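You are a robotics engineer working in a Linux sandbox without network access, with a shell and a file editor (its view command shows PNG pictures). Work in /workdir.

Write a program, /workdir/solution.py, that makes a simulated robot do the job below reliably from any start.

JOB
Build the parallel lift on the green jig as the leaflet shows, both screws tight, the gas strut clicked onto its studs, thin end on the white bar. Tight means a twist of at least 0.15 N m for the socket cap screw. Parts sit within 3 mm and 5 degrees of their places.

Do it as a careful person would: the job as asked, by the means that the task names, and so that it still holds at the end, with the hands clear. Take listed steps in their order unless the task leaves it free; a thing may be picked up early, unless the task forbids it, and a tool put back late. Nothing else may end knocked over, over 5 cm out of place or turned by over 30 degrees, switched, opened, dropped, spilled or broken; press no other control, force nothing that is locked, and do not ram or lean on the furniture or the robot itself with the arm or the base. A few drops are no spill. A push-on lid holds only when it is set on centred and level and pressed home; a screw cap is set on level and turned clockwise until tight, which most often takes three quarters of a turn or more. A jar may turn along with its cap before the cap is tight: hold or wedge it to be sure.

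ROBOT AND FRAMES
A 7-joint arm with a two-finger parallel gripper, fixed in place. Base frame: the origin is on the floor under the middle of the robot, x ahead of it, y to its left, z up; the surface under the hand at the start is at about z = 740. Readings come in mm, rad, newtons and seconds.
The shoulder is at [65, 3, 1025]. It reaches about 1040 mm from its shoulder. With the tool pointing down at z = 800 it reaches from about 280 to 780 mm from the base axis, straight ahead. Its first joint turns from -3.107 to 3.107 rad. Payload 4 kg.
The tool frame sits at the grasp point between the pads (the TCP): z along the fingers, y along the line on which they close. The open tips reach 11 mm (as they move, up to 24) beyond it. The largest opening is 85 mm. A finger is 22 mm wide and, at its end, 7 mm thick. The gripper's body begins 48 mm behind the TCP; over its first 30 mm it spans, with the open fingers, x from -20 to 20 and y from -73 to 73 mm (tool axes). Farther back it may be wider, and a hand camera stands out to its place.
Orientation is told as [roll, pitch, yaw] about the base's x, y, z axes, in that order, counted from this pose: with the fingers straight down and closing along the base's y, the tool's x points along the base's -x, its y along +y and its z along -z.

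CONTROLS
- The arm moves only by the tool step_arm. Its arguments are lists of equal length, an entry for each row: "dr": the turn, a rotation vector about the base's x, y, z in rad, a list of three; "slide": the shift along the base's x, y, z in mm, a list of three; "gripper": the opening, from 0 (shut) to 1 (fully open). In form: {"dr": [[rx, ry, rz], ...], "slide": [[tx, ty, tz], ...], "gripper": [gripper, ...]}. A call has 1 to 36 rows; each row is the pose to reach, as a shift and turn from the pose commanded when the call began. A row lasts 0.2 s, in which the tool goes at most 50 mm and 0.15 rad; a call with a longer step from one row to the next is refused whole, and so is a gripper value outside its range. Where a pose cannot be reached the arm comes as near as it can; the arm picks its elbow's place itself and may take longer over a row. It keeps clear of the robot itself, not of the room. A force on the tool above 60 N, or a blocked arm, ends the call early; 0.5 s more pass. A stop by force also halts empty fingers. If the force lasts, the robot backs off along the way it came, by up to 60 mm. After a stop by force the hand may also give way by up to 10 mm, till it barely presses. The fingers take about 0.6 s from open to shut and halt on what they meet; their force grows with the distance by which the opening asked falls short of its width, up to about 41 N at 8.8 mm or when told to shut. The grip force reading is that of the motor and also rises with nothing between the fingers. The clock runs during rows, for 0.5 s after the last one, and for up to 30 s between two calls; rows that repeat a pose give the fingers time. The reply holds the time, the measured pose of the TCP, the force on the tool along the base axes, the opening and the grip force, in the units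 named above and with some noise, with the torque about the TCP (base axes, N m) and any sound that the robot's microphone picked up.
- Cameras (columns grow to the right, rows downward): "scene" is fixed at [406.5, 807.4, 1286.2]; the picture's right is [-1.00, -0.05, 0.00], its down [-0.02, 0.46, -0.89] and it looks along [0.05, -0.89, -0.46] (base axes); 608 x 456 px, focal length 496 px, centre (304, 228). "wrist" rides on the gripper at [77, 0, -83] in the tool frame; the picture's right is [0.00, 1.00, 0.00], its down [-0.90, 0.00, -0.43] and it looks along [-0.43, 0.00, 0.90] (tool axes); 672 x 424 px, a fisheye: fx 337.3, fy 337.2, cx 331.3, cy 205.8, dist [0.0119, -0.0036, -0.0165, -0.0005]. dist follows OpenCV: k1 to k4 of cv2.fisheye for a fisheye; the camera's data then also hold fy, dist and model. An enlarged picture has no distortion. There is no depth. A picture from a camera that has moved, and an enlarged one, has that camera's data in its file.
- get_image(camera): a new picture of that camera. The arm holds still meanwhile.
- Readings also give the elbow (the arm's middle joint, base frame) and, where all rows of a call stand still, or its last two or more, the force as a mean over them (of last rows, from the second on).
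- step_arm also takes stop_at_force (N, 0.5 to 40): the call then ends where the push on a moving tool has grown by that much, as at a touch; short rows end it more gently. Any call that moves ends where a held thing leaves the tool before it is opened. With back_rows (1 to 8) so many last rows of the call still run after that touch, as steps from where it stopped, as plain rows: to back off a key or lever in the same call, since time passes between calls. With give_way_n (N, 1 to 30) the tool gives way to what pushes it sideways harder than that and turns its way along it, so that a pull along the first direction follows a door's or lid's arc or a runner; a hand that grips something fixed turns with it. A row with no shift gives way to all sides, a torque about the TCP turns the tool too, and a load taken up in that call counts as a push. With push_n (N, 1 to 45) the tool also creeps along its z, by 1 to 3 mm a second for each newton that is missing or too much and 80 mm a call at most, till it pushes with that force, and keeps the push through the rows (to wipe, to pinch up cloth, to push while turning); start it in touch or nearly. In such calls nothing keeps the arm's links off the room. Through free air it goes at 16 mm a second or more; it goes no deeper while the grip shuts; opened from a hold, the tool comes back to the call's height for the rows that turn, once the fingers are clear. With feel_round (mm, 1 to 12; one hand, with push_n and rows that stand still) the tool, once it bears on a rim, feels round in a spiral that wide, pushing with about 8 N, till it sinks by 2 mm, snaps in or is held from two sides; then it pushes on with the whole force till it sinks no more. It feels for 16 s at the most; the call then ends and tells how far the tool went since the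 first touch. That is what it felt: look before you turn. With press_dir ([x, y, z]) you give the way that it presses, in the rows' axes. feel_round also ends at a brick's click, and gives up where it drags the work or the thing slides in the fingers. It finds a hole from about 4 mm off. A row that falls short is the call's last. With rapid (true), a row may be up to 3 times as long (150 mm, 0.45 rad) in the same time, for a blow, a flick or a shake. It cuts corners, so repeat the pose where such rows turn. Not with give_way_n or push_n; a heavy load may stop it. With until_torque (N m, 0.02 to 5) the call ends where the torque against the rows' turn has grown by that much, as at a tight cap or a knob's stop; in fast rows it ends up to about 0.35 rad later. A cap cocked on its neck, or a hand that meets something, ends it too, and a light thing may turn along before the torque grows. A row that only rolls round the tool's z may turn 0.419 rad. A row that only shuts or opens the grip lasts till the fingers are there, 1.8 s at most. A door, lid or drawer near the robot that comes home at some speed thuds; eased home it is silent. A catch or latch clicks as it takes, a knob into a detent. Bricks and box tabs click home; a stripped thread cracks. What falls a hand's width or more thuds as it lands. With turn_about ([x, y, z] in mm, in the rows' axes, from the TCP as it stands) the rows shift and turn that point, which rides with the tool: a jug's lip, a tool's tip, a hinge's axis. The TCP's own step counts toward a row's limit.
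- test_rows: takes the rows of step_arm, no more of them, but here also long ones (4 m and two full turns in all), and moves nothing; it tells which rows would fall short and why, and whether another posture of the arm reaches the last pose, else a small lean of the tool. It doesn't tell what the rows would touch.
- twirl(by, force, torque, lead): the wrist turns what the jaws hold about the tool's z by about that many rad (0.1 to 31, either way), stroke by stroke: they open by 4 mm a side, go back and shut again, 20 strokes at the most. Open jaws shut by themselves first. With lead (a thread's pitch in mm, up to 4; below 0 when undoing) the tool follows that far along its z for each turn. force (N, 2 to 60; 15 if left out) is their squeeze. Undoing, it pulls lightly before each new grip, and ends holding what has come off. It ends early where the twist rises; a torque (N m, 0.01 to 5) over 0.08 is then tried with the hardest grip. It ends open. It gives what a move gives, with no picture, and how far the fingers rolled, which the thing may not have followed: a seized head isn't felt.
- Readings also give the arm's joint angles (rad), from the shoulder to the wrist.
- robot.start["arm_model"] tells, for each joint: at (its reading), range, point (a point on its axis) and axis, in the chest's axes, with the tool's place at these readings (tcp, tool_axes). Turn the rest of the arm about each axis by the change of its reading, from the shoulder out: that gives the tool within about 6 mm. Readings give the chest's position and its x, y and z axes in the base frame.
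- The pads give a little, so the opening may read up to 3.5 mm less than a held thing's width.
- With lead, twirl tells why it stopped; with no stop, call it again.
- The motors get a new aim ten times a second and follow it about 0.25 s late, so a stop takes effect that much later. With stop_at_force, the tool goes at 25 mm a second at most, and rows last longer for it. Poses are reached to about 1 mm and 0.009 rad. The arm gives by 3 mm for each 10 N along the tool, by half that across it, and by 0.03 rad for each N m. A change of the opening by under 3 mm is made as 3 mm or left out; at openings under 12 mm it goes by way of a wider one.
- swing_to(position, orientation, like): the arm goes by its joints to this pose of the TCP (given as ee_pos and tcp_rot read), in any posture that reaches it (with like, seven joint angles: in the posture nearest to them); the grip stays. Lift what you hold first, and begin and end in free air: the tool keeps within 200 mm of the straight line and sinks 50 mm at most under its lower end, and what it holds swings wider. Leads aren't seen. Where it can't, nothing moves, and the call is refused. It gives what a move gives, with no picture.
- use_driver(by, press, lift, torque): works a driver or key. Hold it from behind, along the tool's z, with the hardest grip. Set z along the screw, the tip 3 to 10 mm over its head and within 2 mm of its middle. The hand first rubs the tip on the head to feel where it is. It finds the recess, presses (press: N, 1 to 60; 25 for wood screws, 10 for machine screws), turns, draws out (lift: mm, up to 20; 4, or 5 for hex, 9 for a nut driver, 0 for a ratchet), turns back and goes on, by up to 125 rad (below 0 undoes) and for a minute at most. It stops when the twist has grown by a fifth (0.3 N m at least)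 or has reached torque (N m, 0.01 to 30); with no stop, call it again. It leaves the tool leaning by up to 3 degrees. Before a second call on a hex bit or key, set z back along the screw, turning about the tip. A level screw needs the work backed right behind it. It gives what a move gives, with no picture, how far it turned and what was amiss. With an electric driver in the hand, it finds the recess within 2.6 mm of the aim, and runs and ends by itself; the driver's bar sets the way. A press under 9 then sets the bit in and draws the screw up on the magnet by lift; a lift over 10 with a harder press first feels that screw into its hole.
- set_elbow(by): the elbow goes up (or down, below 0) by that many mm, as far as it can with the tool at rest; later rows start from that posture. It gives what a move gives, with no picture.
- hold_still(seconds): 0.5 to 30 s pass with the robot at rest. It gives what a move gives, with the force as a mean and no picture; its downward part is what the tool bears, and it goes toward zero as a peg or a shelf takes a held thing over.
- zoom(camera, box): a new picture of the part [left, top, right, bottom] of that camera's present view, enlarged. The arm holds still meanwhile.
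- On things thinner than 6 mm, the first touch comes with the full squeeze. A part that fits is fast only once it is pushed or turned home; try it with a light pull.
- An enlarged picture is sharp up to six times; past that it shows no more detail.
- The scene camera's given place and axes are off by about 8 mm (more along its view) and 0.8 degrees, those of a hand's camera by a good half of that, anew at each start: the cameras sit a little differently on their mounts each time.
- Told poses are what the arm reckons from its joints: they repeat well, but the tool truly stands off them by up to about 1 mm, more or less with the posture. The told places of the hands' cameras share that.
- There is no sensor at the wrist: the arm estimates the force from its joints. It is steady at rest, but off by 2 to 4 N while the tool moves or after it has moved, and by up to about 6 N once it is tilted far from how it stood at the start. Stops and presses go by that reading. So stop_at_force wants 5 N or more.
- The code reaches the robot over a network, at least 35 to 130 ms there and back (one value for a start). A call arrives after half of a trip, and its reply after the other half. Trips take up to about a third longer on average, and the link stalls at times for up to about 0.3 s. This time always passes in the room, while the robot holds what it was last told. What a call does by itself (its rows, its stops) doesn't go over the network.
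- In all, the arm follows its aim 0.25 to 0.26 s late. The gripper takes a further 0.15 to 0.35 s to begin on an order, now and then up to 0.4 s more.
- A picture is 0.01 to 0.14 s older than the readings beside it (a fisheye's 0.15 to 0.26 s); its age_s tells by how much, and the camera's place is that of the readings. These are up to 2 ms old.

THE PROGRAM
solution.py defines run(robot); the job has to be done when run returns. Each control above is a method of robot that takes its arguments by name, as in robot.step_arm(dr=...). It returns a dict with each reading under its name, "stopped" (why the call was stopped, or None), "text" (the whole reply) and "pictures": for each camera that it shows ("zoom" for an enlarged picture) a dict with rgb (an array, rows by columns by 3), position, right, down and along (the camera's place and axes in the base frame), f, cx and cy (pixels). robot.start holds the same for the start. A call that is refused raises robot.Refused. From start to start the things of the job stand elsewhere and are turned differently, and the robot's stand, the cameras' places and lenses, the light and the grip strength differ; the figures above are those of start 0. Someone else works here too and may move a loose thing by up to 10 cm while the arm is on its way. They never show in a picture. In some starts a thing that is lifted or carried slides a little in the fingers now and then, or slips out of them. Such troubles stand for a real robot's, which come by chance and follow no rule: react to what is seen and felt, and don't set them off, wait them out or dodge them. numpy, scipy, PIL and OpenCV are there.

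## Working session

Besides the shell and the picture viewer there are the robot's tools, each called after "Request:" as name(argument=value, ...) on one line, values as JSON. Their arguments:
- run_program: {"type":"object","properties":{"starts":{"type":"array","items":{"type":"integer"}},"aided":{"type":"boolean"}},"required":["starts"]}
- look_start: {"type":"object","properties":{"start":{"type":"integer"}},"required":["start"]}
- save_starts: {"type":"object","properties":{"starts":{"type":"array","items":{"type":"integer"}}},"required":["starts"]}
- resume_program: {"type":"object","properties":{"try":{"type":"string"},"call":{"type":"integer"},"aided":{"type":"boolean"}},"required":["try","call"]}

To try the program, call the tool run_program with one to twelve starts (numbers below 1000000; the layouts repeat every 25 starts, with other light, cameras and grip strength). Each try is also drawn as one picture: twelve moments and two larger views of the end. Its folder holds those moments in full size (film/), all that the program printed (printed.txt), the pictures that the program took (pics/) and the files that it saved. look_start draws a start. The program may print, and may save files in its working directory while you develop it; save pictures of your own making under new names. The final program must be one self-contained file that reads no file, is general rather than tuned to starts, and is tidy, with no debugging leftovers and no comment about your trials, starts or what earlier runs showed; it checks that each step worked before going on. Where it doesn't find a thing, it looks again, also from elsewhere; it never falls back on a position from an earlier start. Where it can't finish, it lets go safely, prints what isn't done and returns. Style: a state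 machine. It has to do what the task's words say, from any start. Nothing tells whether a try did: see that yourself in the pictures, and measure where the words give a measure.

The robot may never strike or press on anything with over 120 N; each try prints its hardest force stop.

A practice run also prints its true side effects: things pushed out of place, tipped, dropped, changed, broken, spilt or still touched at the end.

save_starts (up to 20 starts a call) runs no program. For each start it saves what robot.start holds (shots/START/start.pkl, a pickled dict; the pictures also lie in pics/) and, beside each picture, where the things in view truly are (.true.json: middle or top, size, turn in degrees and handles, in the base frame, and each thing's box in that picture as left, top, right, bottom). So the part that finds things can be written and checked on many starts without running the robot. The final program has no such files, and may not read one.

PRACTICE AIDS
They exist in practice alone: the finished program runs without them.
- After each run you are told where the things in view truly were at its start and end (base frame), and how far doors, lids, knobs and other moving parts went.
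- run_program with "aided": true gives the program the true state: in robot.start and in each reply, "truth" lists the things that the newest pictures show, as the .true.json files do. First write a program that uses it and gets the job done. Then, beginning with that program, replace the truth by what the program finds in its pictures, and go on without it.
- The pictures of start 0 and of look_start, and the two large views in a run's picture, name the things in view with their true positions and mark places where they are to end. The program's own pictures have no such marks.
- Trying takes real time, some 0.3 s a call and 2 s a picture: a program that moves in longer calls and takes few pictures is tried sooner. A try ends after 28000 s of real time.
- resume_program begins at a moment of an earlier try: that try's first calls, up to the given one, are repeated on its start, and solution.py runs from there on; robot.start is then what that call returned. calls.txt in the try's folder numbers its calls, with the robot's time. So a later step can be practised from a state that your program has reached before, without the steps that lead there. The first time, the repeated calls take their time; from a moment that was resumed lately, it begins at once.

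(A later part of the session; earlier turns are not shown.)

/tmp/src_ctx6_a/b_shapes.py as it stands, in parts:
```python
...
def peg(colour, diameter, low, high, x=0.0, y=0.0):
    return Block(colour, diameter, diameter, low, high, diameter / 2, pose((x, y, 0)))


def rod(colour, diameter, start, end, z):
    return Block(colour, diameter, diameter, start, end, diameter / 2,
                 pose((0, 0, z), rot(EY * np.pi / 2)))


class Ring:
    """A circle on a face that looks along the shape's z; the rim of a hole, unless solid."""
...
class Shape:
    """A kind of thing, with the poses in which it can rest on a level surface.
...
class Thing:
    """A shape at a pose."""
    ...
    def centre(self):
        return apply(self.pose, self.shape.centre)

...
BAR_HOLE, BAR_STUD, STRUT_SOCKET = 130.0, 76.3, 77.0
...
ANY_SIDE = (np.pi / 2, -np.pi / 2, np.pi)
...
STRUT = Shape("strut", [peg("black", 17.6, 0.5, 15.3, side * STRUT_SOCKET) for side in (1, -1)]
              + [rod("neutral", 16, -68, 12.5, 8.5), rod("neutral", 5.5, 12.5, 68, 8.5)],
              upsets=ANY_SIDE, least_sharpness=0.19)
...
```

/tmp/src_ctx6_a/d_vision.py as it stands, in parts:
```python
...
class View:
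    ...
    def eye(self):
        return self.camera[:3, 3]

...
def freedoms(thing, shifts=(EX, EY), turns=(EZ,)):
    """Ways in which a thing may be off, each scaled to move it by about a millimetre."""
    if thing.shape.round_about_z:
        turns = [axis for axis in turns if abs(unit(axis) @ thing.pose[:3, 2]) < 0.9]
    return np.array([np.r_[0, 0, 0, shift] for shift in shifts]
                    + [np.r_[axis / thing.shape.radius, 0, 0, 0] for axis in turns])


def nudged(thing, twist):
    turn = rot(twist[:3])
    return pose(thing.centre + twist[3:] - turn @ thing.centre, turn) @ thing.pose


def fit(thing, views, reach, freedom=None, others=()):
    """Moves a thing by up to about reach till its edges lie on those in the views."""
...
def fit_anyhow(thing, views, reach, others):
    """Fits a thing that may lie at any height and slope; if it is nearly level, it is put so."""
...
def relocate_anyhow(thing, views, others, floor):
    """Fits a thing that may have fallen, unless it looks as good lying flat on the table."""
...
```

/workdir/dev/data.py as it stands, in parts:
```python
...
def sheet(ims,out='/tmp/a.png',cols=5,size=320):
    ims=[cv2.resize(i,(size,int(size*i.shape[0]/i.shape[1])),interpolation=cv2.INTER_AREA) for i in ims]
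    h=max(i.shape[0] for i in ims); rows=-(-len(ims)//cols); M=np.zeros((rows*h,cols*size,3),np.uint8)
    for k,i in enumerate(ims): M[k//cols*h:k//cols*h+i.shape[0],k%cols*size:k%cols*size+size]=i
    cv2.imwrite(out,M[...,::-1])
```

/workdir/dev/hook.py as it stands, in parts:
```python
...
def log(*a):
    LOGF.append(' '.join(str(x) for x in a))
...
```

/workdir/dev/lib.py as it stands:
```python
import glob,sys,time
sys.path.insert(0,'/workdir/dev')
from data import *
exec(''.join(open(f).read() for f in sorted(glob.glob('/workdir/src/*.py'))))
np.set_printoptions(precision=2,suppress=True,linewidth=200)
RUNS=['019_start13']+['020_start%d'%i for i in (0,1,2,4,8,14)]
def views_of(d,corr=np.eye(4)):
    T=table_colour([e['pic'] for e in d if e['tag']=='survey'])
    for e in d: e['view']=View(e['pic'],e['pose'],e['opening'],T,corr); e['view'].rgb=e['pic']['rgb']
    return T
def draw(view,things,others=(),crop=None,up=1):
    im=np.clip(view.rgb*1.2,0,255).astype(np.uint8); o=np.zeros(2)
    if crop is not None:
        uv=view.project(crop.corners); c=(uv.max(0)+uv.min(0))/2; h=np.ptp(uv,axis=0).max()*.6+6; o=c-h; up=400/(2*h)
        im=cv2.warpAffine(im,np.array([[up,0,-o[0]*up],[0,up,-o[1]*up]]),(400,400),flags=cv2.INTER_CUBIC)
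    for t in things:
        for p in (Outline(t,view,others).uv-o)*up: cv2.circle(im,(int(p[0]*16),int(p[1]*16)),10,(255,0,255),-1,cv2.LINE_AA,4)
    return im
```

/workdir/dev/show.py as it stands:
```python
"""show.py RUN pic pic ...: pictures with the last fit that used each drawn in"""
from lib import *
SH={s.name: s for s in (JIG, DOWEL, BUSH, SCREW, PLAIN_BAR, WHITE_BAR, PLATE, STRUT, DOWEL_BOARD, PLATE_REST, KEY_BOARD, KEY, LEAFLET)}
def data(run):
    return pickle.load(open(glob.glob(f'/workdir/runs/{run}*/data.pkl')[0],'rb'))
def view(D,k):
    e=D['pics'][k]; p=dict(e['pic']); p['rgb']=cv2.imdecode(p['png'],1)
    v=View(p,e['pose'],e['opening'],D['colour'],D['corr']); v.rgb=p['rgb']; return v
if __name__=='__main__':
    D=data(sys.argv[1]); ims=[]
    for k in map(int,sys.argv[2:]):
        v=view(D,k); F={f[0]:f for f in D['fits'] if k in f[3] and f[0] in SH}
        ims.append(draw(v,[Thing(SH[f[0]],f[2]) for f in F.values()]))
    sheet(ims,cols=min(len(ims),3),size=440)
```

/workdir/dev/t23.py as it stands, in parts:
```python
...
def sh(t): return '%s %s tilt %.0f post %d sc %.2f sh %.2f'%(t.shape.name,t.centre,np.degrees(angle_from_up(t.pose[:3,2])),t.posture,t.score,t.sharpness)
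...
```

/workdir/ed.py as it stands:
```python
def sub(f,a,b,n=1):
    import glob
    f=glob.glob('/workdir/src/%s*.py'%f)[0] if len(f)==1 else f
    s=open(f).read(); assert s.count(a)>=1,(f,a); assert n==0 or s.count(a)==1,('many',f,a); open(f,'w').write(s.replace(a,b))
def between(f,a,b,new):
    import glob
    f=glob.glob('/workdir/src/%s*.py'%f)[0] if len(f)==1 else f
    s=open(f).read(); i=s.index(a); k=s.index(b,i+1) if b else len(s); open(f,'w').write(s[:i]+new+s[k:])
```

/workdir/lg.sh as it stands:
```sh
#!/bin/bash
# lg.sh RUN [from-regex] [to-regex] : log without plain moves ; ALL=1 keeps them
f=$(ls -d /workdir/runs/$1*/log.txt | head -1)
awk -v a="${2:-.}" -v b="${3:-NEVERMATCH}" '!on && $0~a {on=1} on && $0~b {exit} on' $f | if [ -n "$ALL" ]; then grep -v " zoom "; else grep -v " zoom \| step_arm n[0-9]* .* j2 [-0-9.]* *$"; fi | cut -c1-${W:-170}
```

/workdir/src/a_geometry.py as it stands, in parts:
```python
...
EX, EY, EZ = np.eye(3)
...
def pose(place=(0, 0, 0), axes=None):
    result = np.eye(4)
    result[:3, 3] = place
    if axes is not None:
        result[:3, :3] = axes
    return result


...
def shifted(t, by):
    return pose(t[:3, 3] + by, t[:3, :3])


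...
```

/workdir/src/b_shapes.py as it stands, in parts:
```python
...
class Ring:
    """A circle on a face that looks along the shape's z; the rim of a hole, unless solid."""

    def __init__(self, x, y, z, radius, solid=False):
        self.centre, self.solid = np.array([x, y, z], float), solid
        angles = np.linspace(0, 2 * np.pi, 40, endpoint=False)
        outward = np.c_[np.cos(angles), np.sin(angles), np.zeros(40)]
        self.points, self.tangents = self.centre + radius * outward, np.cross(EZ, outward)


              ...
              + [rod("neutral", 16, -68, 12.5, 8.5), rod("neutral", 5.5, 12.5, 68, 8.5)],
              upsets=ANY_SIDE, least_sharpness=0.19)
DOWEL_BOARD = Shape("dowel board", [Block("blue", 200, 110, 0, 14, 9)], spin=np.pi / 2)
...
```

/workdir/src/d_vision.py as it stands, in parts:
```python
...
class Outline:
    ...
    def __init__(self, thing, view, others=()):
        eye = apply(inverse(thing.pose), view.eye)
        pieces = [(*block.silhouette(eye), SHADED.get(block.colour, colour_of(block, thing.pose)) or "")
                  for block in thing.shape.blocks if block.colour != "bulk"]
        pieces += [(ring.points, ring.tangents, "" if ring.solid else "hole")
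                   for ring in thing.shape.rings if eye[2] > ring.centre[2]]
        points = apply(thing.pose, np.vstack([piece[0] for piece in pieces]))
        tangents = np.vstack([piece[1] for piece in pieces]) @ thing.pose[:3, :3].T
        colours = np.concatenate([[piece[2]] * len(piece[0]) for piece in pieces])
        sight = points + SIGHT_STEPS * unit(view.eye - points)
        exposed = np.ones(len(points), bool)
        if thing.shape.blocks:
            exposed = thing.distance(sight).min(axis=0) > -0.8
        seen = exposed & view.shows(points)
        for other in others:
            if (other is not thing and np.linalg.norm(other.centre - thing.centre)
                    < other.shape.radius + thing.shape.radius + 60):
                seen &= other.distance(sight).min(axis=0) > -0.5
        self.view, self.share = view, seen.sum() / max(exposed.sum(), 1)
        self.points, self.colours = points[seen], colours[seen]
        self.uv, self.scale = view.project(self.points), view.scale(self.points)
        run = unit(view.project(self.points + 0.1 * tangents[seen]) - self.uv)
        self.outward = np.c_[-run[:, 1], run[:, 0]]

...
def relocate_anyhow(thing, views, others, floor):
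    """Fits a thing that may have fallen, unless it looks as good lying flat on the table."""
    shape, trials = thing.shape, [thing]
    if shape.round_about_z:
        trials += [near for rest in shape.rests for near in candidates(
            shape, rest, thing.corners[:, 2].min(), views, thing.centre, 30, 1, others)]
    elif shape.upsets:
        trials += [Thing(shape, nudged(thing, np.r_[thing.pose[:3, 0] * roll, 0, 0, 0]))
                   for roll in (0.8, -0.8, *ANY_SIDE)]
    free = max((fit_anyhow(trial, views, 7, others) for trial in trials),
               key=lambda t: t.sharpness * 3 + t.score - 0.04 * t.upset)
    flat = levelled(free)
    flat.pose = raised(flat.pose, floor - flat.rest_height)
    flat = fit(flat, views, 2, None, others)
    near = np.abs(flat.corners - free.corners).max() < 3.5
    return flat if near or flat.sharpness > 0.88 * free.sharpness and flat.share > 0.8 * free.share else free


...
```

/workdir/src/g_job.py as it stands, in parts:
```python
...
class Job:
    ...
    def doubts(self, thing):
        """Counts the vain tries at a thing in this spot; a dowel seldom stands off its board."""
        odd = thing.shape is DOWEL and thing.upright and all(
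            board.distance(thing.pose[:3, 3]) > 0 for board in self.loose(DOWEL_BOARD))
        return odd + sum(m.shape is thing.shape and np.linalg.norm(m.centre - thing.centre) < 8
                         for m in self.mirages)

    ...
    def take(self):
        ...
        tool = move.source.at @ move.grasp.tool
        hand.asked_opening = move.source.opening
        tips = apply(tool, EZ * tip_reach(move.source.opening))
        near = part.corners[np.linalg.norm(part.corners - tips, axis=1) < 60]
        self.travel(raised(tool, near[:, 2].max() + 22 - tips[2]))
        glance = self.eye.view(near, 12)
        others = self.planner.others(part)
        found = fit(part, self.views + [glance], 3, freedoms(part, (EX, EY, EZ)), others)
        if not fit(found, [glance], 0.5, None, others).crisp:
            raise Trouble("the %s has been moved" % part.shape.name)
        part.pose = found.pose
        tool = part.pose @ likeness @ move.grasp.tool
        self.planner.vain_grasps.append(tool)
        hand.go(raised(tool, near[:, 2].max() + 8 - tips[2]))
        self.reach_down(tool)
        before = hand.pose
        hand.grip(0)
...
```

View /tmp/a.png

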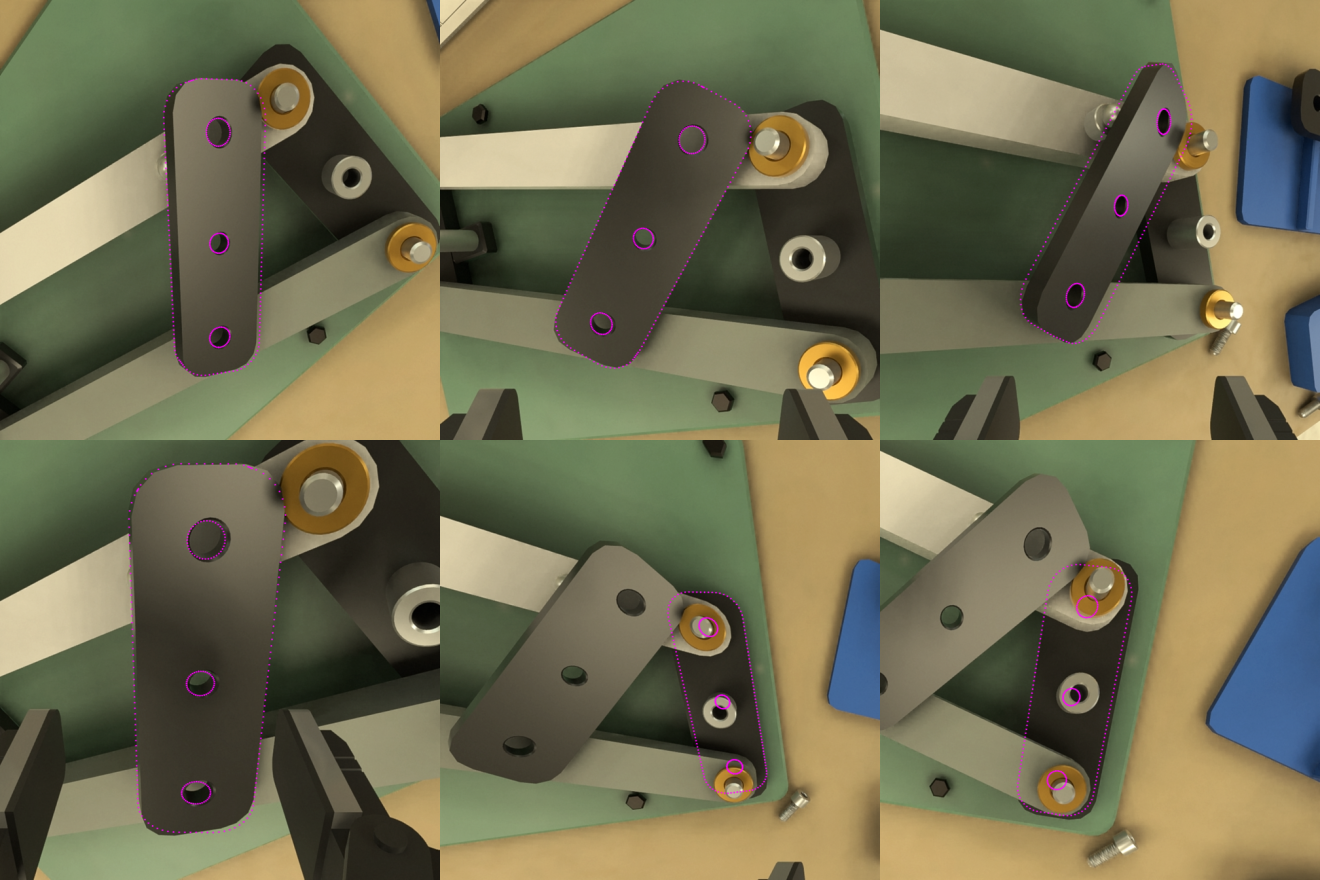

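```bash
cd /workdir; for r in runs/030_* runs/033_* runs/035_* runs/036_*; do awk -v r=$r '/fit r0.5/{f=$0} /fit r3.0 f[34] /{g=$0} /has been moved/{on=1; print r, substr(g,10,95); print "    ", substr(f,10,95); n=split(f,a," "); name=a[4]} on && /^== choose/{getline; if ($0 ~ /set_elbow/) getline; print "    next", substr($0,1,60); on=0}' $r/log.txt; done | head -70
```

```text
runs/033_start14  r3.0 f4 screw [ 454.72 -236.32  745.  ] yaw 23.0 sc 0.28 sh 0.19 wk 0.12 share 1.00 moved [-0.
      r0.5 f- screw [ 454.8  -236.31  745.  ] yaw 23.1 sc 0.12 sh 0.16 wk 0.12 share 1.00 moved [0.0
    next    move screw [ 455.07 -236.11  745.89] final cost 0.6+0.5+2
runs/033_start14  r3.0 f4 screw [ 454.87 -236.23  745.35] yaw 22.9 sc 0.27 sh 0.19 wk 0.13 share 1.00 moved [-0.
      r0.5 f- screw [ 454.95 -236.24  745.35] yaw 23.1 sc 0.12 sh 0.16 wk 0.12 share 1.00 moved [ 0.
    next    move screw [ 454.74 -235.94  745.89] final cost 0.6+0.5+2
runs/033_start14  r3.0 f4 screw [ 454.73 -236.48  745.23] yaw 23.2 sc 0.28 sh 0.19 wk 0.12 share 1.00 moved [-0.
      r0.5 f- screw [ 454.79 -236.47  745.23] yaw 23.1 sc 0.12 sh 0.16 wk 0.12 share 1.00 moved [0.0
    next    move screw [ 454.75 -236.1   745.89] final cost 0.6+0.5+2
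runs/033_start14  r3.0 f4 screw [ 454.92 -236.35  745.87] yaw 23.1 sc 0.28 sh 0.20 wk 0.13 share 1.00 moved [ 0.
      r0.5 f- screw [ 454.98 -236.34  745.87] yaw 23.2 sc 0.12 sh 0.18 wk 0.12 share 1.00 moved [0.0
    next    move screw [ 454.92 -235.95  745.89] final cost 0.6+0.5+2
runs/033_start14  r3.0 f4 screw [ 454.75 -236.27  745.45] yaw 22.8 sc 0.28 sh 0.19 wk 0.13 share 1.00 moved [-0.
      r0.5 f- screw [ 454.82 -236.3   745.45] yaw 23.1 sc 0.12 sh 0.17 wk 0.12 share 1.00 moved [ 0.
    next    move screw [ 454.92 -236.    745.89] final cost 0.6+0.5+2
runs/033_start14  r3.0 f4 screw [ 454.75 -236.5   745.35] yaw 23.5 sc 0.28 sh 0.18 wk 0.12 share 1.00 moved [-0.
      r0.5 f- screw [ 454.89 -236.53  745.35] yaw 23.1 sc 0.12 sh 0.16 wk 0.11 share 1.00 moved [ 0.
    next    move screw [ 454.9  -236.44  745.89] final cost 0.6+0.5+2
runs/033_start14  r3.0 f4 screw [ 454.41 -236.47  745.1 ] yaw 22.6 sc 0.28 sh 0.19 wk 0.12 share 1.00 moved [-0.
      r0.5 f- screw [ 454.51 -236.54  745.1 ] yaw 23.0 sc 0.13 sh 0.16 wk 0.12 share 1.00 moved [ 0.
    next    move screw [ 455.11 -236.03  745.89] final cost 0.6+0.5+2
runs/033_start14  r3.0 f4 screw [ 454.44 -236.45  745.13] yaw 23.6 sc 0.28 sh 0.18 wk 0.12 share 1.00 moved [-0.
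      r0.5 f- screw [ 454.66 -236.49  745.13] yaw 23.1 sc 0.12 sh 0.16 wk 0.11 share 1.00 moved [ 0.
    next    move screw [ 454.98 -236.1   745.89] final cost 0.6+0.5+2
runs/033_start14  r3.0 f4 screw [ 454.94 -236.34  745.42] yaw 23.6 sc 0.27 sh 0.19 wk 0.12 share 1.00 moved [-0.
      r0.5 f- screw [ 455.1  -236.38  745.42] yaw 23.1 sc 0.12 sh 0.17 wk 0.12 share 1.00 moved [ 0.
runs/035_start28  r3.0 f3 bush [422.13 179.86 752.25] yaw 0.0 sc 0.37 sh 0.30 wk 0.00 share 1.00 moved [0.02 0.0
      r0.5 f- bush [421.37 179.98 752.25] yaw 0.0 sc 0.00 sh 0.04 wk 0.00 share 1.00 moved [-0.76  0
    next    move bush [445.72 113.61 752.01] final cost 0.0+0.0+0.6 o
runs/035_start41  r3.0 f3 bush [692.13 222.86 751.25] yaw -0.0 sc 0.58 sh 0.31 wk 0.00 share 1.00 moved [ 0.17  
      r0.5 f- bush [692.23 222.91 751.25] yaw -0.0 sc 0.00 sh 0.02 wk 0.00 share 1.00 moved [0.09 0.
    next    move bush [729.11  56.33 752.5 ] final cost 0.0+0.0+0.5 o
runs/035_start41  r3.0 f3 screw [684.07 -24.48 794.85] yaw -0.3 sc 0.56 sh 0.20 wk 0.15 share 0.65 moved [-0.32 
      r0.5 f- screw [684.06 -24.6  794.85] yaw -0.3 sc 0.44 sh 0.21 wk 0.15 share 0.54 moved [-0.01 
    next    move screw [671.25 -71.26 810.1 ] final cost 1.4+0.3+0.5 
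runs/035_start41  r3.0 f3 screw [684.57 -28.76 793.43] yaw 1.5 sc 0.70 sh 0.25 wk 0.41 share 0.82 moved [ 0.12 -
      r0.5 f- screw [684.44 -28.22 793.43] yaw 1.5 sc 0.39 sh 0.16 wk 0.41 share 0.53 moved [-0.13  
    next    move screw [684.35 -23.06 810.01] stage cost 0.0+1.4+3.7 
runs/036_start26  r3.0 f4 plain bar [ 526.43 -136.69  749.54] yaw -87.2 sc 0.41 sh 0.41 wk 0.00 share 0.32 moved
      r0.5 f- plain bar [ 526.07 -136.71  749.54] yaw -87.3 sc 0.00 sh 0.03 wk 0.00 share 0.30 moved
    next    move plain bar [ 488.46 -163.86  749.54] final cost 0.0+0
runs/036_start26  r3.0 f4 plate [ 680.84 -162.67  793.59] yaw -45.3 sc 0.52 sh 0.31 wk 0.34 share 1.00 moved [ 0
      r0.5 f- plate [ 681.02 -162.45  793.59] yaw -45.4 sc 0.54 sh 0.28 wk 0.34 share 1.00 moved [0.
    next    move plate [ 658.85 -228.62  794.22] stage cost 0.5+0.7+1
runs/036_start26  r3.0 f4 plate [730.05  25.89 770.36] yaw 77.1 sc 0.23 sh 0.14 wk 0.56 share 0.50 moved [ 0.14 
      r0.5 f- plate [729.82  26.85 770.36] yaw 75.9 sc 0.23 sh 0.09 wk 0.56 share 0.37 moved [-0.24 
    next    move plate [ 656.9  -226.73  782.08] stage cost 0.5+0.6+1
runs/036_start28  r3.0 f4 plain bar [ 456.52 -123.48  749.53] yaw -74.6 sc 0.44 sh 0.41 wk 0.00 share 0.34 moved
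      r0.5 f- plain bar [ 456.51 -123.48  749.53] yaw -74.5 sc 0.00 sh 0.03 wk 0.00 share 0.32 moved
    next    move plain bar [472.85 -97.5  749.53] final cost 0.0+0.2+
runs/036_start33  r3.0 f4 white bar [700.82 275.64 759.11] yaw -84.2 sc 0.43 sh 0.33 wk 0.00 share 0.36 moved [ 
      r0.5 f- white bar [700.82 275.76 759.11] yaw -84.2 sc 0.01 sh 0.03 wk 0.00 share 0.36 moved [0
    next    move white bar [699.63 364.86 759.13] final cost 0.5+0.3+
runs/036_start41  r3.0 f3 bush [692.01 222.83 751.31] yaw -0.0 sc 0.58 sh 0.30 wk 0.00 share 1.00 moved [-0.36  
      r0.5 f- bush [691.88 222.95 751.31] yaw -0.0 sc 0.00 sh 0.02 wk 0.00 share 1.00 moved [-0.13  
    next    move bush [729.26  56.28 752.68] final cost 0.0+0.0+0.5 o
```

```bash
cd /workdir; python3 - <<'EOF'
from ed import *
sub('g','''        if not fit(found, [glance], 0.5, None, others).crisp:''','''        if fit(found, [glance], 0.5, None, others).sharpness < 0.13:''')
sub('g','''        return odd + sum(m.shape is thing.shape and np.linalg.norm(m.centre - thing.centre) < 8
                         for m in self.mirages)''','''        spot = max(8, thing.shape.radius / 4)
        return odd + sum(np.hypot(*(mirage.centre - thing.centre)[:2]) < spot
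                         for mirage in self.mirages if mirage.shape is thing.shape)''')
sub('d','''    elif shape.upsets:
        trials += [Thing(shape, nudged(thing, np.r_[thing.pose[:3, 0] * roll, 0, 0, 0]))
                   for roll in (0.8, -0.8, *ANY_SIDE)]''','''    else:
        trials += [Thing(shape, nudged(thing, np.r_[thing.pose[:3, 0] * roll, 0, 0, 0]))
                   for roll in ((0.8, -0.8, *ANY_SIDE) if shape.upsets else (0.45, -0.45))]''')
EOF
W=190 ./lg.sh 036_start37 "== inspect strut after call 1057" | sed -n 1,16p;  W=190 ./lg.sh 036_start37 "== inspect strut after call 1285" | sed -n 1,16p | cut -c1-60,150-; grep -A12 "== inspect strut after call 1010" runs/036_start37/log.txt | grep zoom
```

```text
== inspect strut after call 1057
      fit r7.0 f- strut [819.37  80.41 748.58] yaw -59.8 sc 0.53 sh 0.25 wk 0.00 share 0.36 moved [1.27 1.23 0.  ] turn 0.6 pics [177, 178]
      fit r7.0 f6 strut [818.22  79.64 749.38] yaw -59.6 sc 0.78 sh 0.25 wk 0.17 share 0.46 moved [-1.14 -0.77  0.8 ] turn 9.9 pics [177, 178, 179, 180, 181, 182]
      fit r2.3 f6 strut [818.24  79.63 749.35] yaw -59.6 sc 0.78 sh 0.25 wk 0.19 share 0.46 moved [ 0.01 -0.01 -0.03] turn 0.9 pics [177, 178, 179, 180, 181, 182]
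      fit r7.0 f6 strut [818.33  79.08 749.65] yaw -149.7 sc 0.69 sh 0.17 wk 0.73 share 0.46 moved [-1.04 -1.33  1.07] turn 3.9 pics [177, 178, 179, 180, 181, 182]
      fit r2.3 f6 strut [818.34  79.06 749.57] yaw -149.9 sc 0.69 sh 0.17 wk 0.73 share 0.46 moved [ 0.02 -0.02 -0.07] turn 0.5 pics [177, 178, 179, 180, 181, 182]
      fit r7.0 f6 strut [817.47  78.99 749.04] yaw 33.9 sc 0.69 sh 0.17 wk 0.55 share 0.47 moved [-1.9  -1.42  0.46] turn 14.4 pics [177, 178, 179, 180, 181, 182]
      fit r2.3 f6 strut [817.73  78.77 748.03] yaw 33.9 sc 0.70 sh 0.18 wk 0.54 share 0.48 moved [ 0.26 -0.21 -1.01] turn 0.8 pics [177, 178, 179, 180, 181, 182]
      fit r7.0 f6 strut [817.42  78.91 748.95] yaw -149.7 sc 0.74 sh 0.17 wk 0.12 share 0.47 moved [-1.95 -1.49  0.37] turn 6.9 pics [177, 178, 179, 180, 181, 182]
      fit r2.3 f6 strut [817.43  78.92 748.96] yaw -149.8 sc 0.74 sh 0.17 wk 0.14 share 0.47 moved [0.01 0.01 0.  ] turn 1.3 pics [177, 178, 179, 180, 181, 182]
      fit r7.0 f6 strut [818.55  78.41 747.79] yaw 30.2 sc 0.70 sh 0.17 wk 0.10 share 0.49 moved [-0.82 -2.   -0.79] turn 5.9 pics [177, 178, 179, 180, 181, 182]
      fit r2.3 f6 strut [818.59  78.44 747.69] yaw 30.1 sc 0.70 sh 0.17 wk 0.06 share 0.49 moved [ 0.04  0.03 -0.1 ] turn 2.2 pics [177, 178, 179, 180, 181, 182]
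      fit r7.0 f6 strut [818.02  79.52 748.33] yaw -150.0 sc 0.78 sh 0.25 wk 0.17 share 0.47 moved [-1.35 -0.89 -0.25] turn 9.6 pics [177, 178, 179, 180, 181, 182]
      fit r2.3 f6 strut [818.07  79.5  748.33] yaw -149.9 sc 0.78 sh 0.25 wk 0.19 share 0.47 moved [ 0.04 -0.01 -0.01] turn 1.2 pics [177, 178, 179, 180, 181, 182]
      fit r2.0 f- strut [818.23  79.12 748.58] yaw -58.8 sc 0.74 sh 0.17 wk 0.00 share 0.47 moved [-0.01 -0.52  0.  ] turn 0.8 pics [177, 178, 179, 180, 181, 182]
!! inspect Trouble('the strut is not where it was seen')
== inspect strut after call 1285
      fit r7.0 f- strut [781.39 166.89 748.58] yaw 31.0 sc 0
      fit r7.0 f6 strut [781.68 166.61 749.97] yaw 31.1 sc 08, 279, 280]
      fit r2.3 f6 strut [781.67 166.6  749.98] yaw 31.1 sc 08, 279, 280]
      fit r7.0 f6 strut [782.72 166.71 749.21] yaw -59.0 sc 78, 279, 280]
      fit r2.3 f6 strut [782.65 166.76 749.14] yaw -59.1 sc 78, 279, 280]
      fit r7.0 f6 strut [782.17 166.17 749.11] yaw 122.6 sc 278, 279, 280]
      fit r2.3 f6 strut [782.17 166.18 748.98] yaw 123.0 sc 78, 279, 280]
      fit r7.0 f6 strut [782.17 166.17 749.2 ] yaw -58.2 sc 78, 279, 280]
      fit r2.3 f6 strut [782.55 166.35 749.22] yaw -58.2 sc  279, 280]
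      fit r7.0 f6 strut [781.6  166.94 748.2 ] yaw 121.8 sc 78, 279, 280]
      fit r2.3 f6 strut [781.62 166.95 748.21] yaw 121.8 sc  279, 280]
      fit r7.0 f6 strut [781.5  166.59 747.58] yaw -77.6 sc 78, 279, 280]
      fit r2.3 f6 strut [781.52 166.63 747.81] yaw -80.9 sc  279, 280]
      fit r2.0 f- strut [781.26 167.12 748.58] yaw 31.2 sc 08, 279, 280]
   move strut [781.26 167.12 748.58] final cost 0.2+0.1+0.3 38  -0.2   -0.04]
   #1012 zoom pic160
   #1014 zoom pic161
   #1016 zoom pic162
   #1018 zoom pic163
   #1020 zoom pic164
```

```bash
cd /workdir/dev; python3 - <<'EOF'
from show import *
D=data('036_start37'); E=data('036_start28')
ims=[view(D,k).rgb for k in (177,178,179,275,276,160,161,162)]+[view(E,186).rgb]
sheet([np.ascontiguousarray(i) for i in ims],cols=3,size=400)
EOF
```

```text
(no output)
```

View /tmp/a.png

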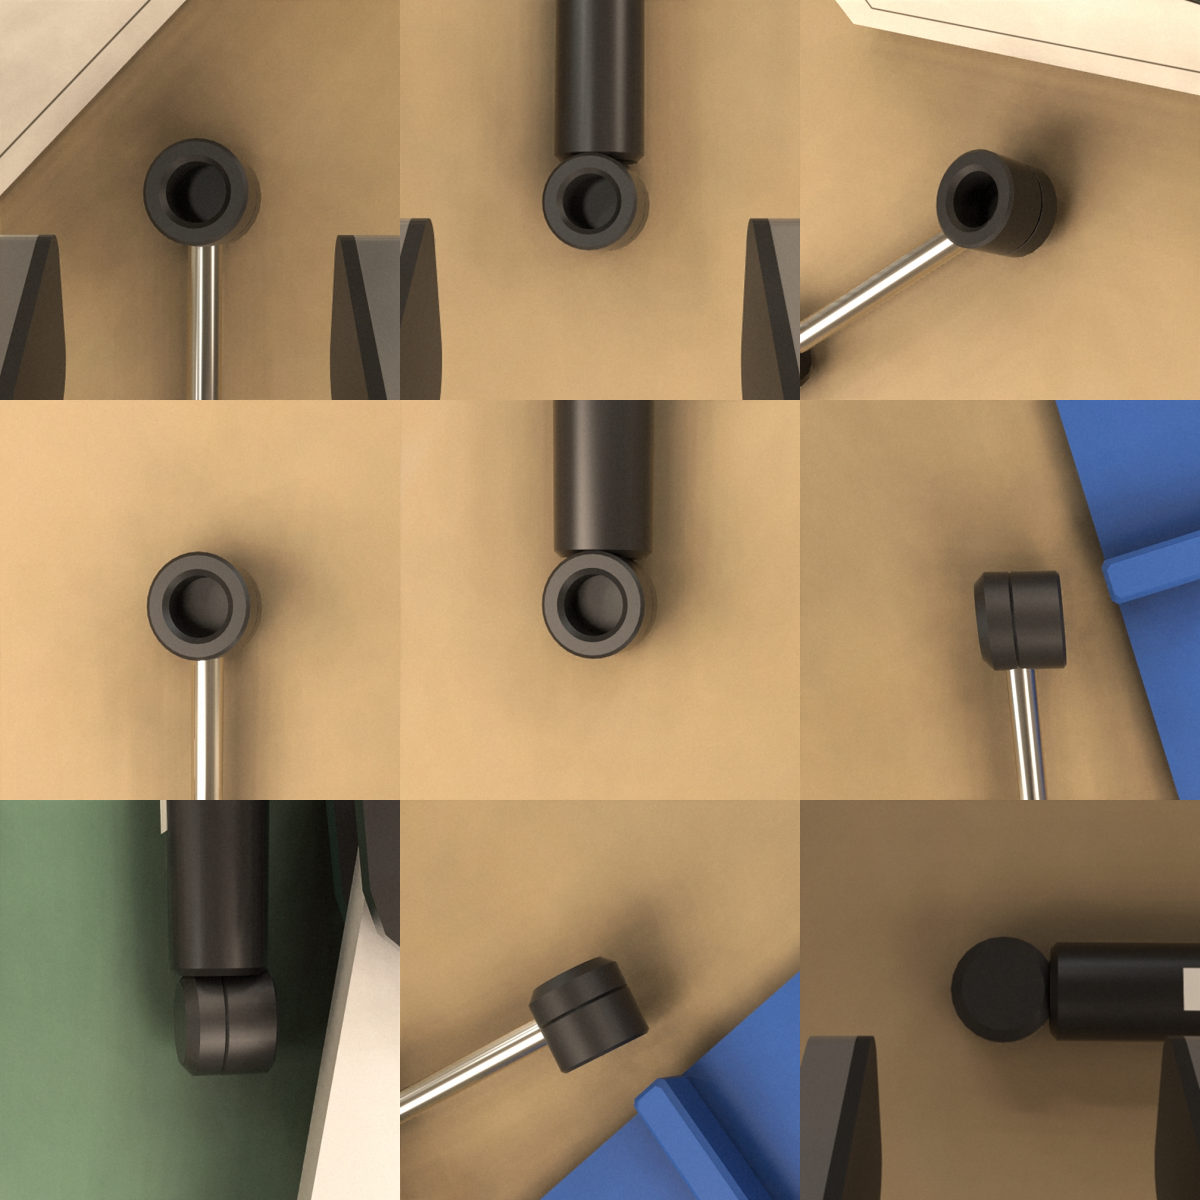

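```bash
cd /workdir; python3 - <<'EOF'
from ed import *
sub('b','''    """A circle on a face that looks along the shape's z; the rim of a hole, unless solid."""

    def __init__(self, x, y, z, radius, solid=False):
        self.centre, self.solid = np.array([x, y, z], float), solid
''','''    """A circle on a face that looks up or down the shape's z; the rim of a hole, unless solid."""

    def __init__(self, x, y, z, radius, solid=False, facing=1):
        self.centre, self.solid, self.facing = np.array([x, y, z], float), solid, facing
''')
sub('b','''        self.points, self.tangents = self.centre + radius * outward, np.cross(EZ, outward)''','''        self.points, self.tangents = self.centre + radius * outward, np.cross(facing * EZ, outward)''')
sub('d','if eye[2] > ring.centre[2]]','if ring.facing * (eye[2] - ring.centre[2]) > 0]')
sub('b','''              upsets=ANY_SIDE, least_sharpness=0.19)''','''              [Ring(side * STRUT_SOCKET, 0, 0.5, 5.7, facing=-1) for side in (1, -1)],
              upsets=ANY_SIDE, least_sharpness=0.19)''')
EOF
cd dev; cat > t26.py <<'EOF'
"""strut posture from the close views of inspect states"""
from t23 import *
import re
if len(sys.argv)>1 and sys.argv[1]=='ch':
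    pass
for run in sys.argv[1:]:
    D=data(run); L=open(glob.glob(f'/workdir/runs/{run}*/log.txt')[0]).read()
    seen=set()
    for f in D['fits']:
        if f[0]=='strut' and len(f[3])==6 and tuple(f[3]) not in seen:
            seen.add(tuple(f[3])); V=[view(D,k) for k in f[3]]
            tr=[t for t in D['pics'][f[3][0]]['truth'] if 'strut' in t['name']]
            others=[Thing(SH[n],p) for n,p in f[4] if n in SH]
            floor=list(D['snaps'].values())[0]['floor']
            r=relocate_anyhow(Thing(STRUT,f[1]),V,others,floor)
            alts=[fit_anyhow(Thing(STRUT,nudged(r,np.r_[r.pose[:3,0]*a,0,0,0])),V,3,others) for a in (np.pi,np.pi/2)]
            print(run,f[3][0],'truth',tr and (tr[0]['centre'],tr[0]['tilt']),'got',sh(r),'alts',['%.2f'%a.sharpness for a in alts])
EOF
python3 t26.py 036_start37 036_start28 036_start41 036_start33 035_start33 035_start37 035_start31 035_start28 2>&1 | cut -c1-200
```

```text
036_start37 160 truth ([684.0, -325.0, 756.0], 79) got strut [ 682.88 -325.47  756.  ] tilt 70 post 2 sc 0.75 sh 0.23 alts ['0.20', '0.18']
036_start37 177 truth ([818.0, 80.0, 749.0], 169) got strut [818.23  79.12 748.58] tilt 0 post 0 sc 0.74 sh 0.17 alts ['0.25', '0.16']
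036_start37 193 truth ([818.0, 80.0, 749.0], 169) got strut [818.23  80.01 748.58] tilt 0 post 0 sc 0.77 sh 0.18 alts ['0.23', '0.17']
036_start37 209 truth ([818.0, 80.0, 749.0], 169) got strut [817.88  79.68 748.58] tilt 0 post 0 sc 0.79 sh 0.18 alts ['0.25', '0.17']
036_start37 225 truth ([818.0, 80.0, 749.0], 169) got strut [817.74  78.72 748.88] tilt 90 post 1 sc 0.73 sh 0.16 alts ['0.16', '0.25']
036_start37 242 truth ([791.0, 162.0, 749.0], 169) got strut [791.56 162.11 748.58] tilt 0 post 0 sc 0.80 sh 0.18 alts ['0.23', '0.17']
036_start37 258 truth ([791.0, 162.0, 749.0], 169) got strut [791.77 160.82 748.08] tilt 180 post 3 sc 0.75 sh 0.19 alts ['0.25', '0.18']
036_start37 275 truth ([782.0, 167.0, 749.0], 169) got strut [781.26 167.12 748.58] tilt 0 post 0 sc 0.68 sh 0.21 alts ['0.24', '0.17']
036_start37 293 truth ([668.0, -146.0, 797.0], 173) got strut [ 667.94 -147.55  805.86] tilt 2 post 0 sc 0.46 sh 0.20 alts ['0.17', '0.15']
036_start37 300 truth ([672.0, 98.0, 749.0], 169) got strut [672.41  96.73 748.58] tilt 0 post 0 sc 0.76 sh 0.21 alts ['0.25', '0.20']
036_start37 317 truth ([675.0, 95.0, 749.0], 169) got strut [674.99  93.59 748.58] tilt 0 post 0 sc 0.72 sh 0.19 alts ['0.26', '0.18']
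036_start37 333 truth ([675.0, 95.0, 749.0], 169) got strut [674.58  94.11 748.58] tilt 0 post 0 sc 0.67 sh 0.21 alts ['0.25', '0.19']
036_start37 351 truth ([668.0, -147.0, 797.0], 173) got strut [ 667.9  -148.84  801.  ] tilt 176 post 3 sc 0.49 sh 0.22 alts ['0.24', '0.18']
036_start28 185 truth ([816.0, -387.0, 749.0], 0) got strut [ 816.45 -386.32  748.01] tilt 0 post 0 sc 0.77 sh 0.22 alts ['0.23', '0.17']
036_start28 202 truth ([818.0, -388.0, 749.0], 0) got strut [ 817.63 -387.02  748.01] tilt 0 post 0 sc 0.81 sh 0.22 alts ['0.23', '0.18']
036_start28 219 truth ([819.0, -389.0, 749.0], 0) got strut [ 819.24 -387.75  748.01] tilt 0 post 0 sc 0.81 sh 0.22 alts ['0.23', '0.18']
036_start28 236 truth ([821.0, -390.0, 749.0], 0) got strut [ 820.77 -389.51  748.01] tilt 0 post 0 sc 0.77 sh 0.21 alts ['0.22', '0.18']
036_start28 253 truth ([821.0, -390.0, 749.0], 0) got strut [ 821.39 -389.99  748.01] tilt 0 post 0 sc 0.77 sh 0.22 alts ['0.22', '0.18']
036_start28 270 truth ([823.0, -391.0, 749.0], 0) got strut [ 822.38 -389.74  748.01] tilt 0 post 0 sc 0.76 sh 0.20 alts ['0.23', '0.16']
036_start28 286 truth ([823.0, -390.0, 749.0], 0) got strut [ 823.11 -388.55  748.01] tilt 0 post 0 sc 0.77 sh 0.21 alts ['0.25', '0.17']
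036_start28 302 truth ([822.0, -388.0, 749.0], 0) got strut [ 821.52 -386.65  748.01] tilt 0 post 0 sc 0.79 sh 0.21 alts ['0.24', '0.18']
036_start28 319 truth ([823.0, -388.0, 749.0], 0) got strut [ 822.47 -387.28  748.01] tilt 0 post 0 sc 0.78 sh 0.23 alts ['0.23', '0.19']
036_start28 336 truth ([824.0, -389.0, 749.0], 0) got strut [ 823.84 -387.7   748.01] tilt 0 post 0 sc 0.79 sh 0.21 alts ['0.22', '0.19']
036_start41 278 truth ([754.0, -397.0, 749.0], 0) got strut [ 755.01 -396.89  748.66] tilt 0 post 0 sc 0.84 sh 0.20 alts ['0.24', '0.17']
036_start41 294 truth ([734.0, -400.0, 749.0], 0) got strut [ 734.92 -400.36  748.66] tilt 0 post 0 sc 0.85 sh 0.22 alts ['0.21', '0.17']
036_start33 187 truth ([808.0, -271.0, 756.0], 32) got strut [ 807.34 -269.54  755.31] tilt 32 post 0 sc 0.74 sh 0.25 alts ['0.20', '0.16']
036_start33 194 truth ([704.0, 151.0, 749.0], 0) got strut [703.42 152.14 748.01] tilt 0 post 0 sc 0.80 sh 0.23 alts ['0.20', '0.17']
```

```bash
cd /workdir/dev; cat > t27.py <<'EOF'
from t23 import *
sets=[('036_start28',185,0),('036_start41',278,0),('036_start33',194,0),('036_start37',177,np.pi),('036_start37',275,np.pi),('036_start37',160,None)]
DD={r:data(r) for r in {s[0] for s in sets}}
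def make(p):
    return Shape("strut", [peg("black", p['d'], p['z0'], p['z1'], side * p['s']) for side in (1, -1)]
              +[peg("black", p['d2'], p['z1'], p['z2'], side * p['s']) for side in (1, -1)]
              + [rod("neutral", p['td'], p['t0'], p['t1'], p['tz']), rod("neutral", p['rd'], p['t1'], 68, p['tz'])],
              [Ring(side * p['s'], 0, p['z0'], p['hr'], facing=-1) for side in (1, -1)], upsets=ANY_SIDE, least_sharpness=0.19)
p=dict(d=17.6,z0=0.5,z1=13.6,d2=13.6,z2=15.8,s=77,td=16,t0=-68,t1=12.5,tz=8.5,rd=5.5,hr=5.7)
C=[]
for r,k,roll in sets:
    D=DD[r]; f=[f for f in D['fits'] if f[0]=='strut' and len(f[3])==6 and f[3][0]==k][0]
    V=[view(D,i) for i in f[3]]
    t=Thing(make(p),f[1])
    if roll is None: t=relocate_anyhow(t,V,[],740)
    elif roll: t=Thing(t.shape,nudged(t,np.r_[t.pose[:3,0]*roll,0,0,0]))
    for reach in (7,3): t=fit(t,V,reach,freedoms(t,(EX,EY,EZ),(EZ,t.pose[:3,0]*3,np.cross(EZ,t.pose[:3,0]))))
    C.append([V,t.pose]); print(sh(t))
def per_view(shape,update=False):
    tot=[]
    for c in C:
        for v in c[0]:
            t=fit(Thing(shape,c[1]),[v],0.5,np.array([np.r_[0,0,0,v.camera[:3,0]],np.r_[0,0,0,v.camera[:3,1]]]))
            tot.append(t.sharpness)
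    return np.mean(tot)
# per-view offsets first
for c in C:
    for v in c[0]:
        t=fit(Thing(make(p),c[1]),[v],2.5,np.array([np.r_[0,0,0,v.camera[:3,0]],np.r_[0,0,0,v.camera[:3,1]]]))
        d=(t.pose-c[1])[:3,3]; v.camera=shifted(v.camera,-d); print(d,'%.2f'%t.sharpness,end='; ')
    print()
best=per_view(make(p)); print(best)
for step in (0.6,0.3):
    for k in p:
        for sgn in (1,-1):
            moved=False
            while True:
                q=dict(p); q[k]+=sgn*step; s=per_view(make(q))
                if s>best+0.0005: p,best,moved=q,s,True
                else: break
            if moved: break
    print(best,{k:round(v,1) for k,v in p.items()},flush=True)
EOF
timeout 560 python3 t27.py
```

```text
strut [ 816.91 -386.12  748.56] tilt 1 post 0 sc 0.72 sh 0.23
strut [ 754.52 -397.47  748.63] tilt 1 post 0 sc 0.74 sh 0.20
strut [703.53 152.14 748.56] tilt 2 post 0 sc 0.68 sh 0.22
strut [817.75  79.46 747.75] tilt 170 post 3 sc 0.77 sh 0.25
strut [781.66 166.92 748.45] tilt 174 post 3 sc 0.62 sh 0.24
strut [ 683.03 -325.54  755.77] tilt 85 post 2 sc 0.69 sh 0.20
[-0.78 -0.03 -0.25] 0.25; [-0.14 -0.02 -0.02] 0.26; [ 0.06 -0.02 -0.  ] 0.31; [-0.12  0.23 -0.05] 0.27; [ 0.19 -0.04 -0.01] 0.27; [ 0.13  0.67 -0.38] 0.20; 
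[-0.33  0.72 -0.35] 0.21; [-0.08  0.08 -0.04] 0.26; [-0.13 -0.06 -0.05] 0.25; [ 0.32  0.19 -0.23] 0.21; [ 0.27 -1.08 -0.58] 0.18; [ 0.08 -0.28  0.07] 0.26; 
[ 0.33  0.06 -0.16] 0.27; [-0.28  0.26  0.13] 0.25; [ 0.05 -0.19 -0.12] 0.26; [-0.07 -0.07  0.05] 0.29; [-0.06 -0.03 -0.  ] 0.26; [-0.51 -0.28  0.18] 0.25; 
[-0.09 -0.25  0.02] 0.26; [-0.01  0.27 -0.04] 0.25; [0.03 0.01 0.  ] 0.27; [ 0.95 -1.16  0.56] 0.26; [ 0.03  0.01 -0.  ] 0.30; [-0.09 -0.14  0.09] 0.22; 
[-0.12  0.26 -0.01] 0.28; [-0.35  0.17  0.05] 0.29; [ 0.01 -0.01 -0.01] 0.29; [ 0.25  0.18 -0.12] 0.26; [-0.17 -0.85 -0.44] 0.22; [-0.11 -0.03  0.02] 0.26; 
[-0.02  0.07  0.03] 0.32; [-1.62  0.35  0.04] 0.17; [-0.34 -0.09 -0.12] 0.25; [ 0.03 -0.27  0.1 ] 0.28; [-0.89  0.47  0.24] 0.17; [ 0.3   0.06 -0.14] 0.18; 
0.25134340818889894
0.28803510421391865 {'d': 18.2, 'z0': -0.1, 'z1': 13.0, 'd2': 13.6, 'z2': 16.4, 's': 77, 'td': 16.6, 't0': -68, 't1': 12.5, 'tz': 8.5, 'rd': 4.3, 'hr': 6.3}
0.2994992232626527 {'d': 17.9, 'z0': -0.7, 'z1': 13.0, 'd2': 13.6, 'z2': 16.1, 's': 77, 'td': 16.6, 't0': -68, 't1': 12.5, 'tz': 8.5, 'rd': 4.3, 'hr': 6.0}
```

```bash
cd /workdir; python3 - <<'EOF'
from ed import *
between('b','STRUT = Shape(','DOWEL_BOARD','''STRUT = Shape("strut", [peg("black", diameter, low, high, side * STRUT_SOCKET) for side in (1, -1)
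                        for diameter, low, high in ((17.9, 0, 13), (13.6, 13, 16.1))]
              + [rod("neutral", 16.6, -68, 12.5, 8.5), rod("neutral", 4.6, 12.5, 68, 8.5)],
              [Ring(side * STRUT_SOCKET, 0, 0, radius, facing=-1)
               for side in (1, -1) for radius in (4.8, 6.0)],
              upsets=ANY_SIDE, least_sharpness=0.19)
''')
EOF
cd dev; python3 t26.py 036_start37 036_start28 036_start41 036_start33  2>&1 | cut -c1-200
```

```text
036_start37 160 truth ([684.0, -325.0, 756.0], 79) got strut [ 682.57 -325.43  756.08] tilt 81 post 2 sc 0.65 sh 0.26 alts ['0.17', '0.19']
036_start37 177 truth ([818.0, 80.0, 749.0], 169) got strut [818.48  79.17 748.5 ] tilt 180 post 3 sc 0.76 sh 0.20 alts ['0.18', '0.17']
036_start37 193 truth ([818.0, 80.0, 749.0], 169) got strut [818.37  79.36 748.5 ] tilt 180 post 3 sc 0.71 sh 0.21 alts ['0.18', '0.17']
036_start37 209 truth ([818.0, 80.0, 749.0], 169) got strut [818.29  79.5  748.5 ] tilt 180 post 3 sc 0.75 sh 0.20 alts ['0.18', '0.17']
036_start37 225 truth ([818.0, 80.0, 749.0], 169) got strut [818.06  78.39 748.5 ] tilt 0 post 0 sc 0.63 sh 0.16 alts ['0.27', '0.17']
036_start37 242 truth ([791.0, 162.0, 749.0], 169) got strut [792.07 160.97 748.5 ] tilt 180 post 3 sc 0.73 sh 0.20 alts ['0.17', '0.17']
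036_start37 258 truth ([791.0, 162.0, 749.0], 169) got strut [791.29 161.46 748.5 ] tilt 180 post 3 sc 0.73 sh 0.21 alts ['0.17', '0.18']
036_start37 275 truth ([782.0, 167.0, 749.0], 169) got strut [781.04 168.   748.5 ] tilt 180 post 3 sc 0.54 sh 0.23 alts ['0.20', '0.17']
036_start37 293 truth ([668.0, -146.0, 797.0], 173) got strut [ 668.   -146.94  797.95] tilt 31 post 0 sc 0.46 sh 0.18 alts ['0.19', '0.16']
036_start37 300 truth ([672.0, 98.0, 749.0], 169) got strut [672.5   96.65 748.5 ] tilt 180 post 3 sc 0.70 sh 0.21 alts ['0.20', '0.18']
036_start37 317 truth ([675.0, 95.0, 749.0], 169) got strut [674.34  95.1  748.5 ] tilt 180 post 3 sc 0.53 sh 0.25 alts ['0.19', '0.17']
036_start37 333 truth ([675.0, 95.0, 749.0], 169) got strut [674.33  95.32 748.5 ] tilt 180 post 3 sc 0.52 sh 0.25 alts ['0.20', '0.17']
036_start37 351 truth ([668.0, -147.0, 797.0], 173) got strut [ 667.58 -148.94  805.95] tilt 180 post 3 sc 0.40 sh 0.19 alts ['0.16', '0.14']
036_start28 185 truth ([816.0, -387.0, 749.0], 0) got strut [ 816.84 -386.26  747.93] tilt 0 post 0 sc 0.70 sh 0.24 alts ['0.22', '0.17']
036_start28 202 truth ([818.0, -388.0, 749.0], 0) got strut [ 818.04 -387.02  747.93] tilt 0 post 0 sc 0.73 sh 0.23 alts ['0.21', '0.16']
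036_start28 219 truth ([819.0, -389.0, 749.0], 0) got strut [ 819.7  -387.84  747.93] tilt 0 post 0 sc 0.72 sh 0.23 alts ['0.19', '0.16']
036_start28 236 truth ([821.0, -390.0, 749.0], 0) got strut [ 821.16 -389.11  747.93] tilt 0 post 0 sc 0.72 sh 0.23 alts ['0.20', '0.17']
036_start28 253 truth ([821.0, -390.0, 749.0], 0) got strut [ 821.89 -389.39  747.93] tilt 0 post 0 sc 0.71 sh 0.23 alts ['0.20', '0.18']
036_start28 270 truth ([823.0, -391.0, 749.0], 0) got strut [ 822.82 -389.86  747.93] tilt 0 post 0 sc 0.69 sh 0.23 alts ['0.20', '0.16']
036_start28 286 truth ([823.0, -390.0, 749.0], 0) got strut [ 823.59 -388.62  747.93] tilt 0 post 0 sc 0.71 sh 0.25 alts ['0.22', '0.17']
036_start28 302 truth ([822.0, -388.0, 749.0], 0) got strut [ 821.8  -386.58  747.93] tilt 0 post 0 sc 0.71 sh 0.24 alts ['0.20', '0.16']
036_start28 319 truth ([823.0, -388.0, 749.0], 0) got strut [ 822.87 -387.06  747.93] tilt 0 post 0 sc 0.70 sh 0.23 alts ['0.21', '0.17']
036_start28 336 truth ([824.0, -389.0, 749.0], 0) got strut [ 824.12 -387.68  747.93] tilt 0 post 0 sc 0.70 sh 0.23 alts ['0.21', '0.18']
036_start41 278 truth ([754.0, -397.0, 749.0], 0) got strut [ 754.61 -397.6   748.58] tilt 0 post 0 sc 0.73 sh 0.24 alts ['0.19', '0.17']
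036_start41 294 truth ([734.0, -400.0, 749.0], 0) got strut [ 735.14 -400.27  748.58] tilt 0 post 0 sc 0.72 sh 0.21 alts ['0.17', '0.17']
036_start33 187 truth ([808.0, -271.0, 756.0], 32) got strut [ 807.37 -270.    756.46] tilt 36 post 0 sc 0.63 sh 0.22 alts ['0.16', '0.17']
036_start33 194 truth ([704.0, 151.0, 749.0], 0) got strut [703.49 151.8  747.93] tilt 0 post 0 sc 0.69 sh 0.20 alts ['0.19', '0.18']
```

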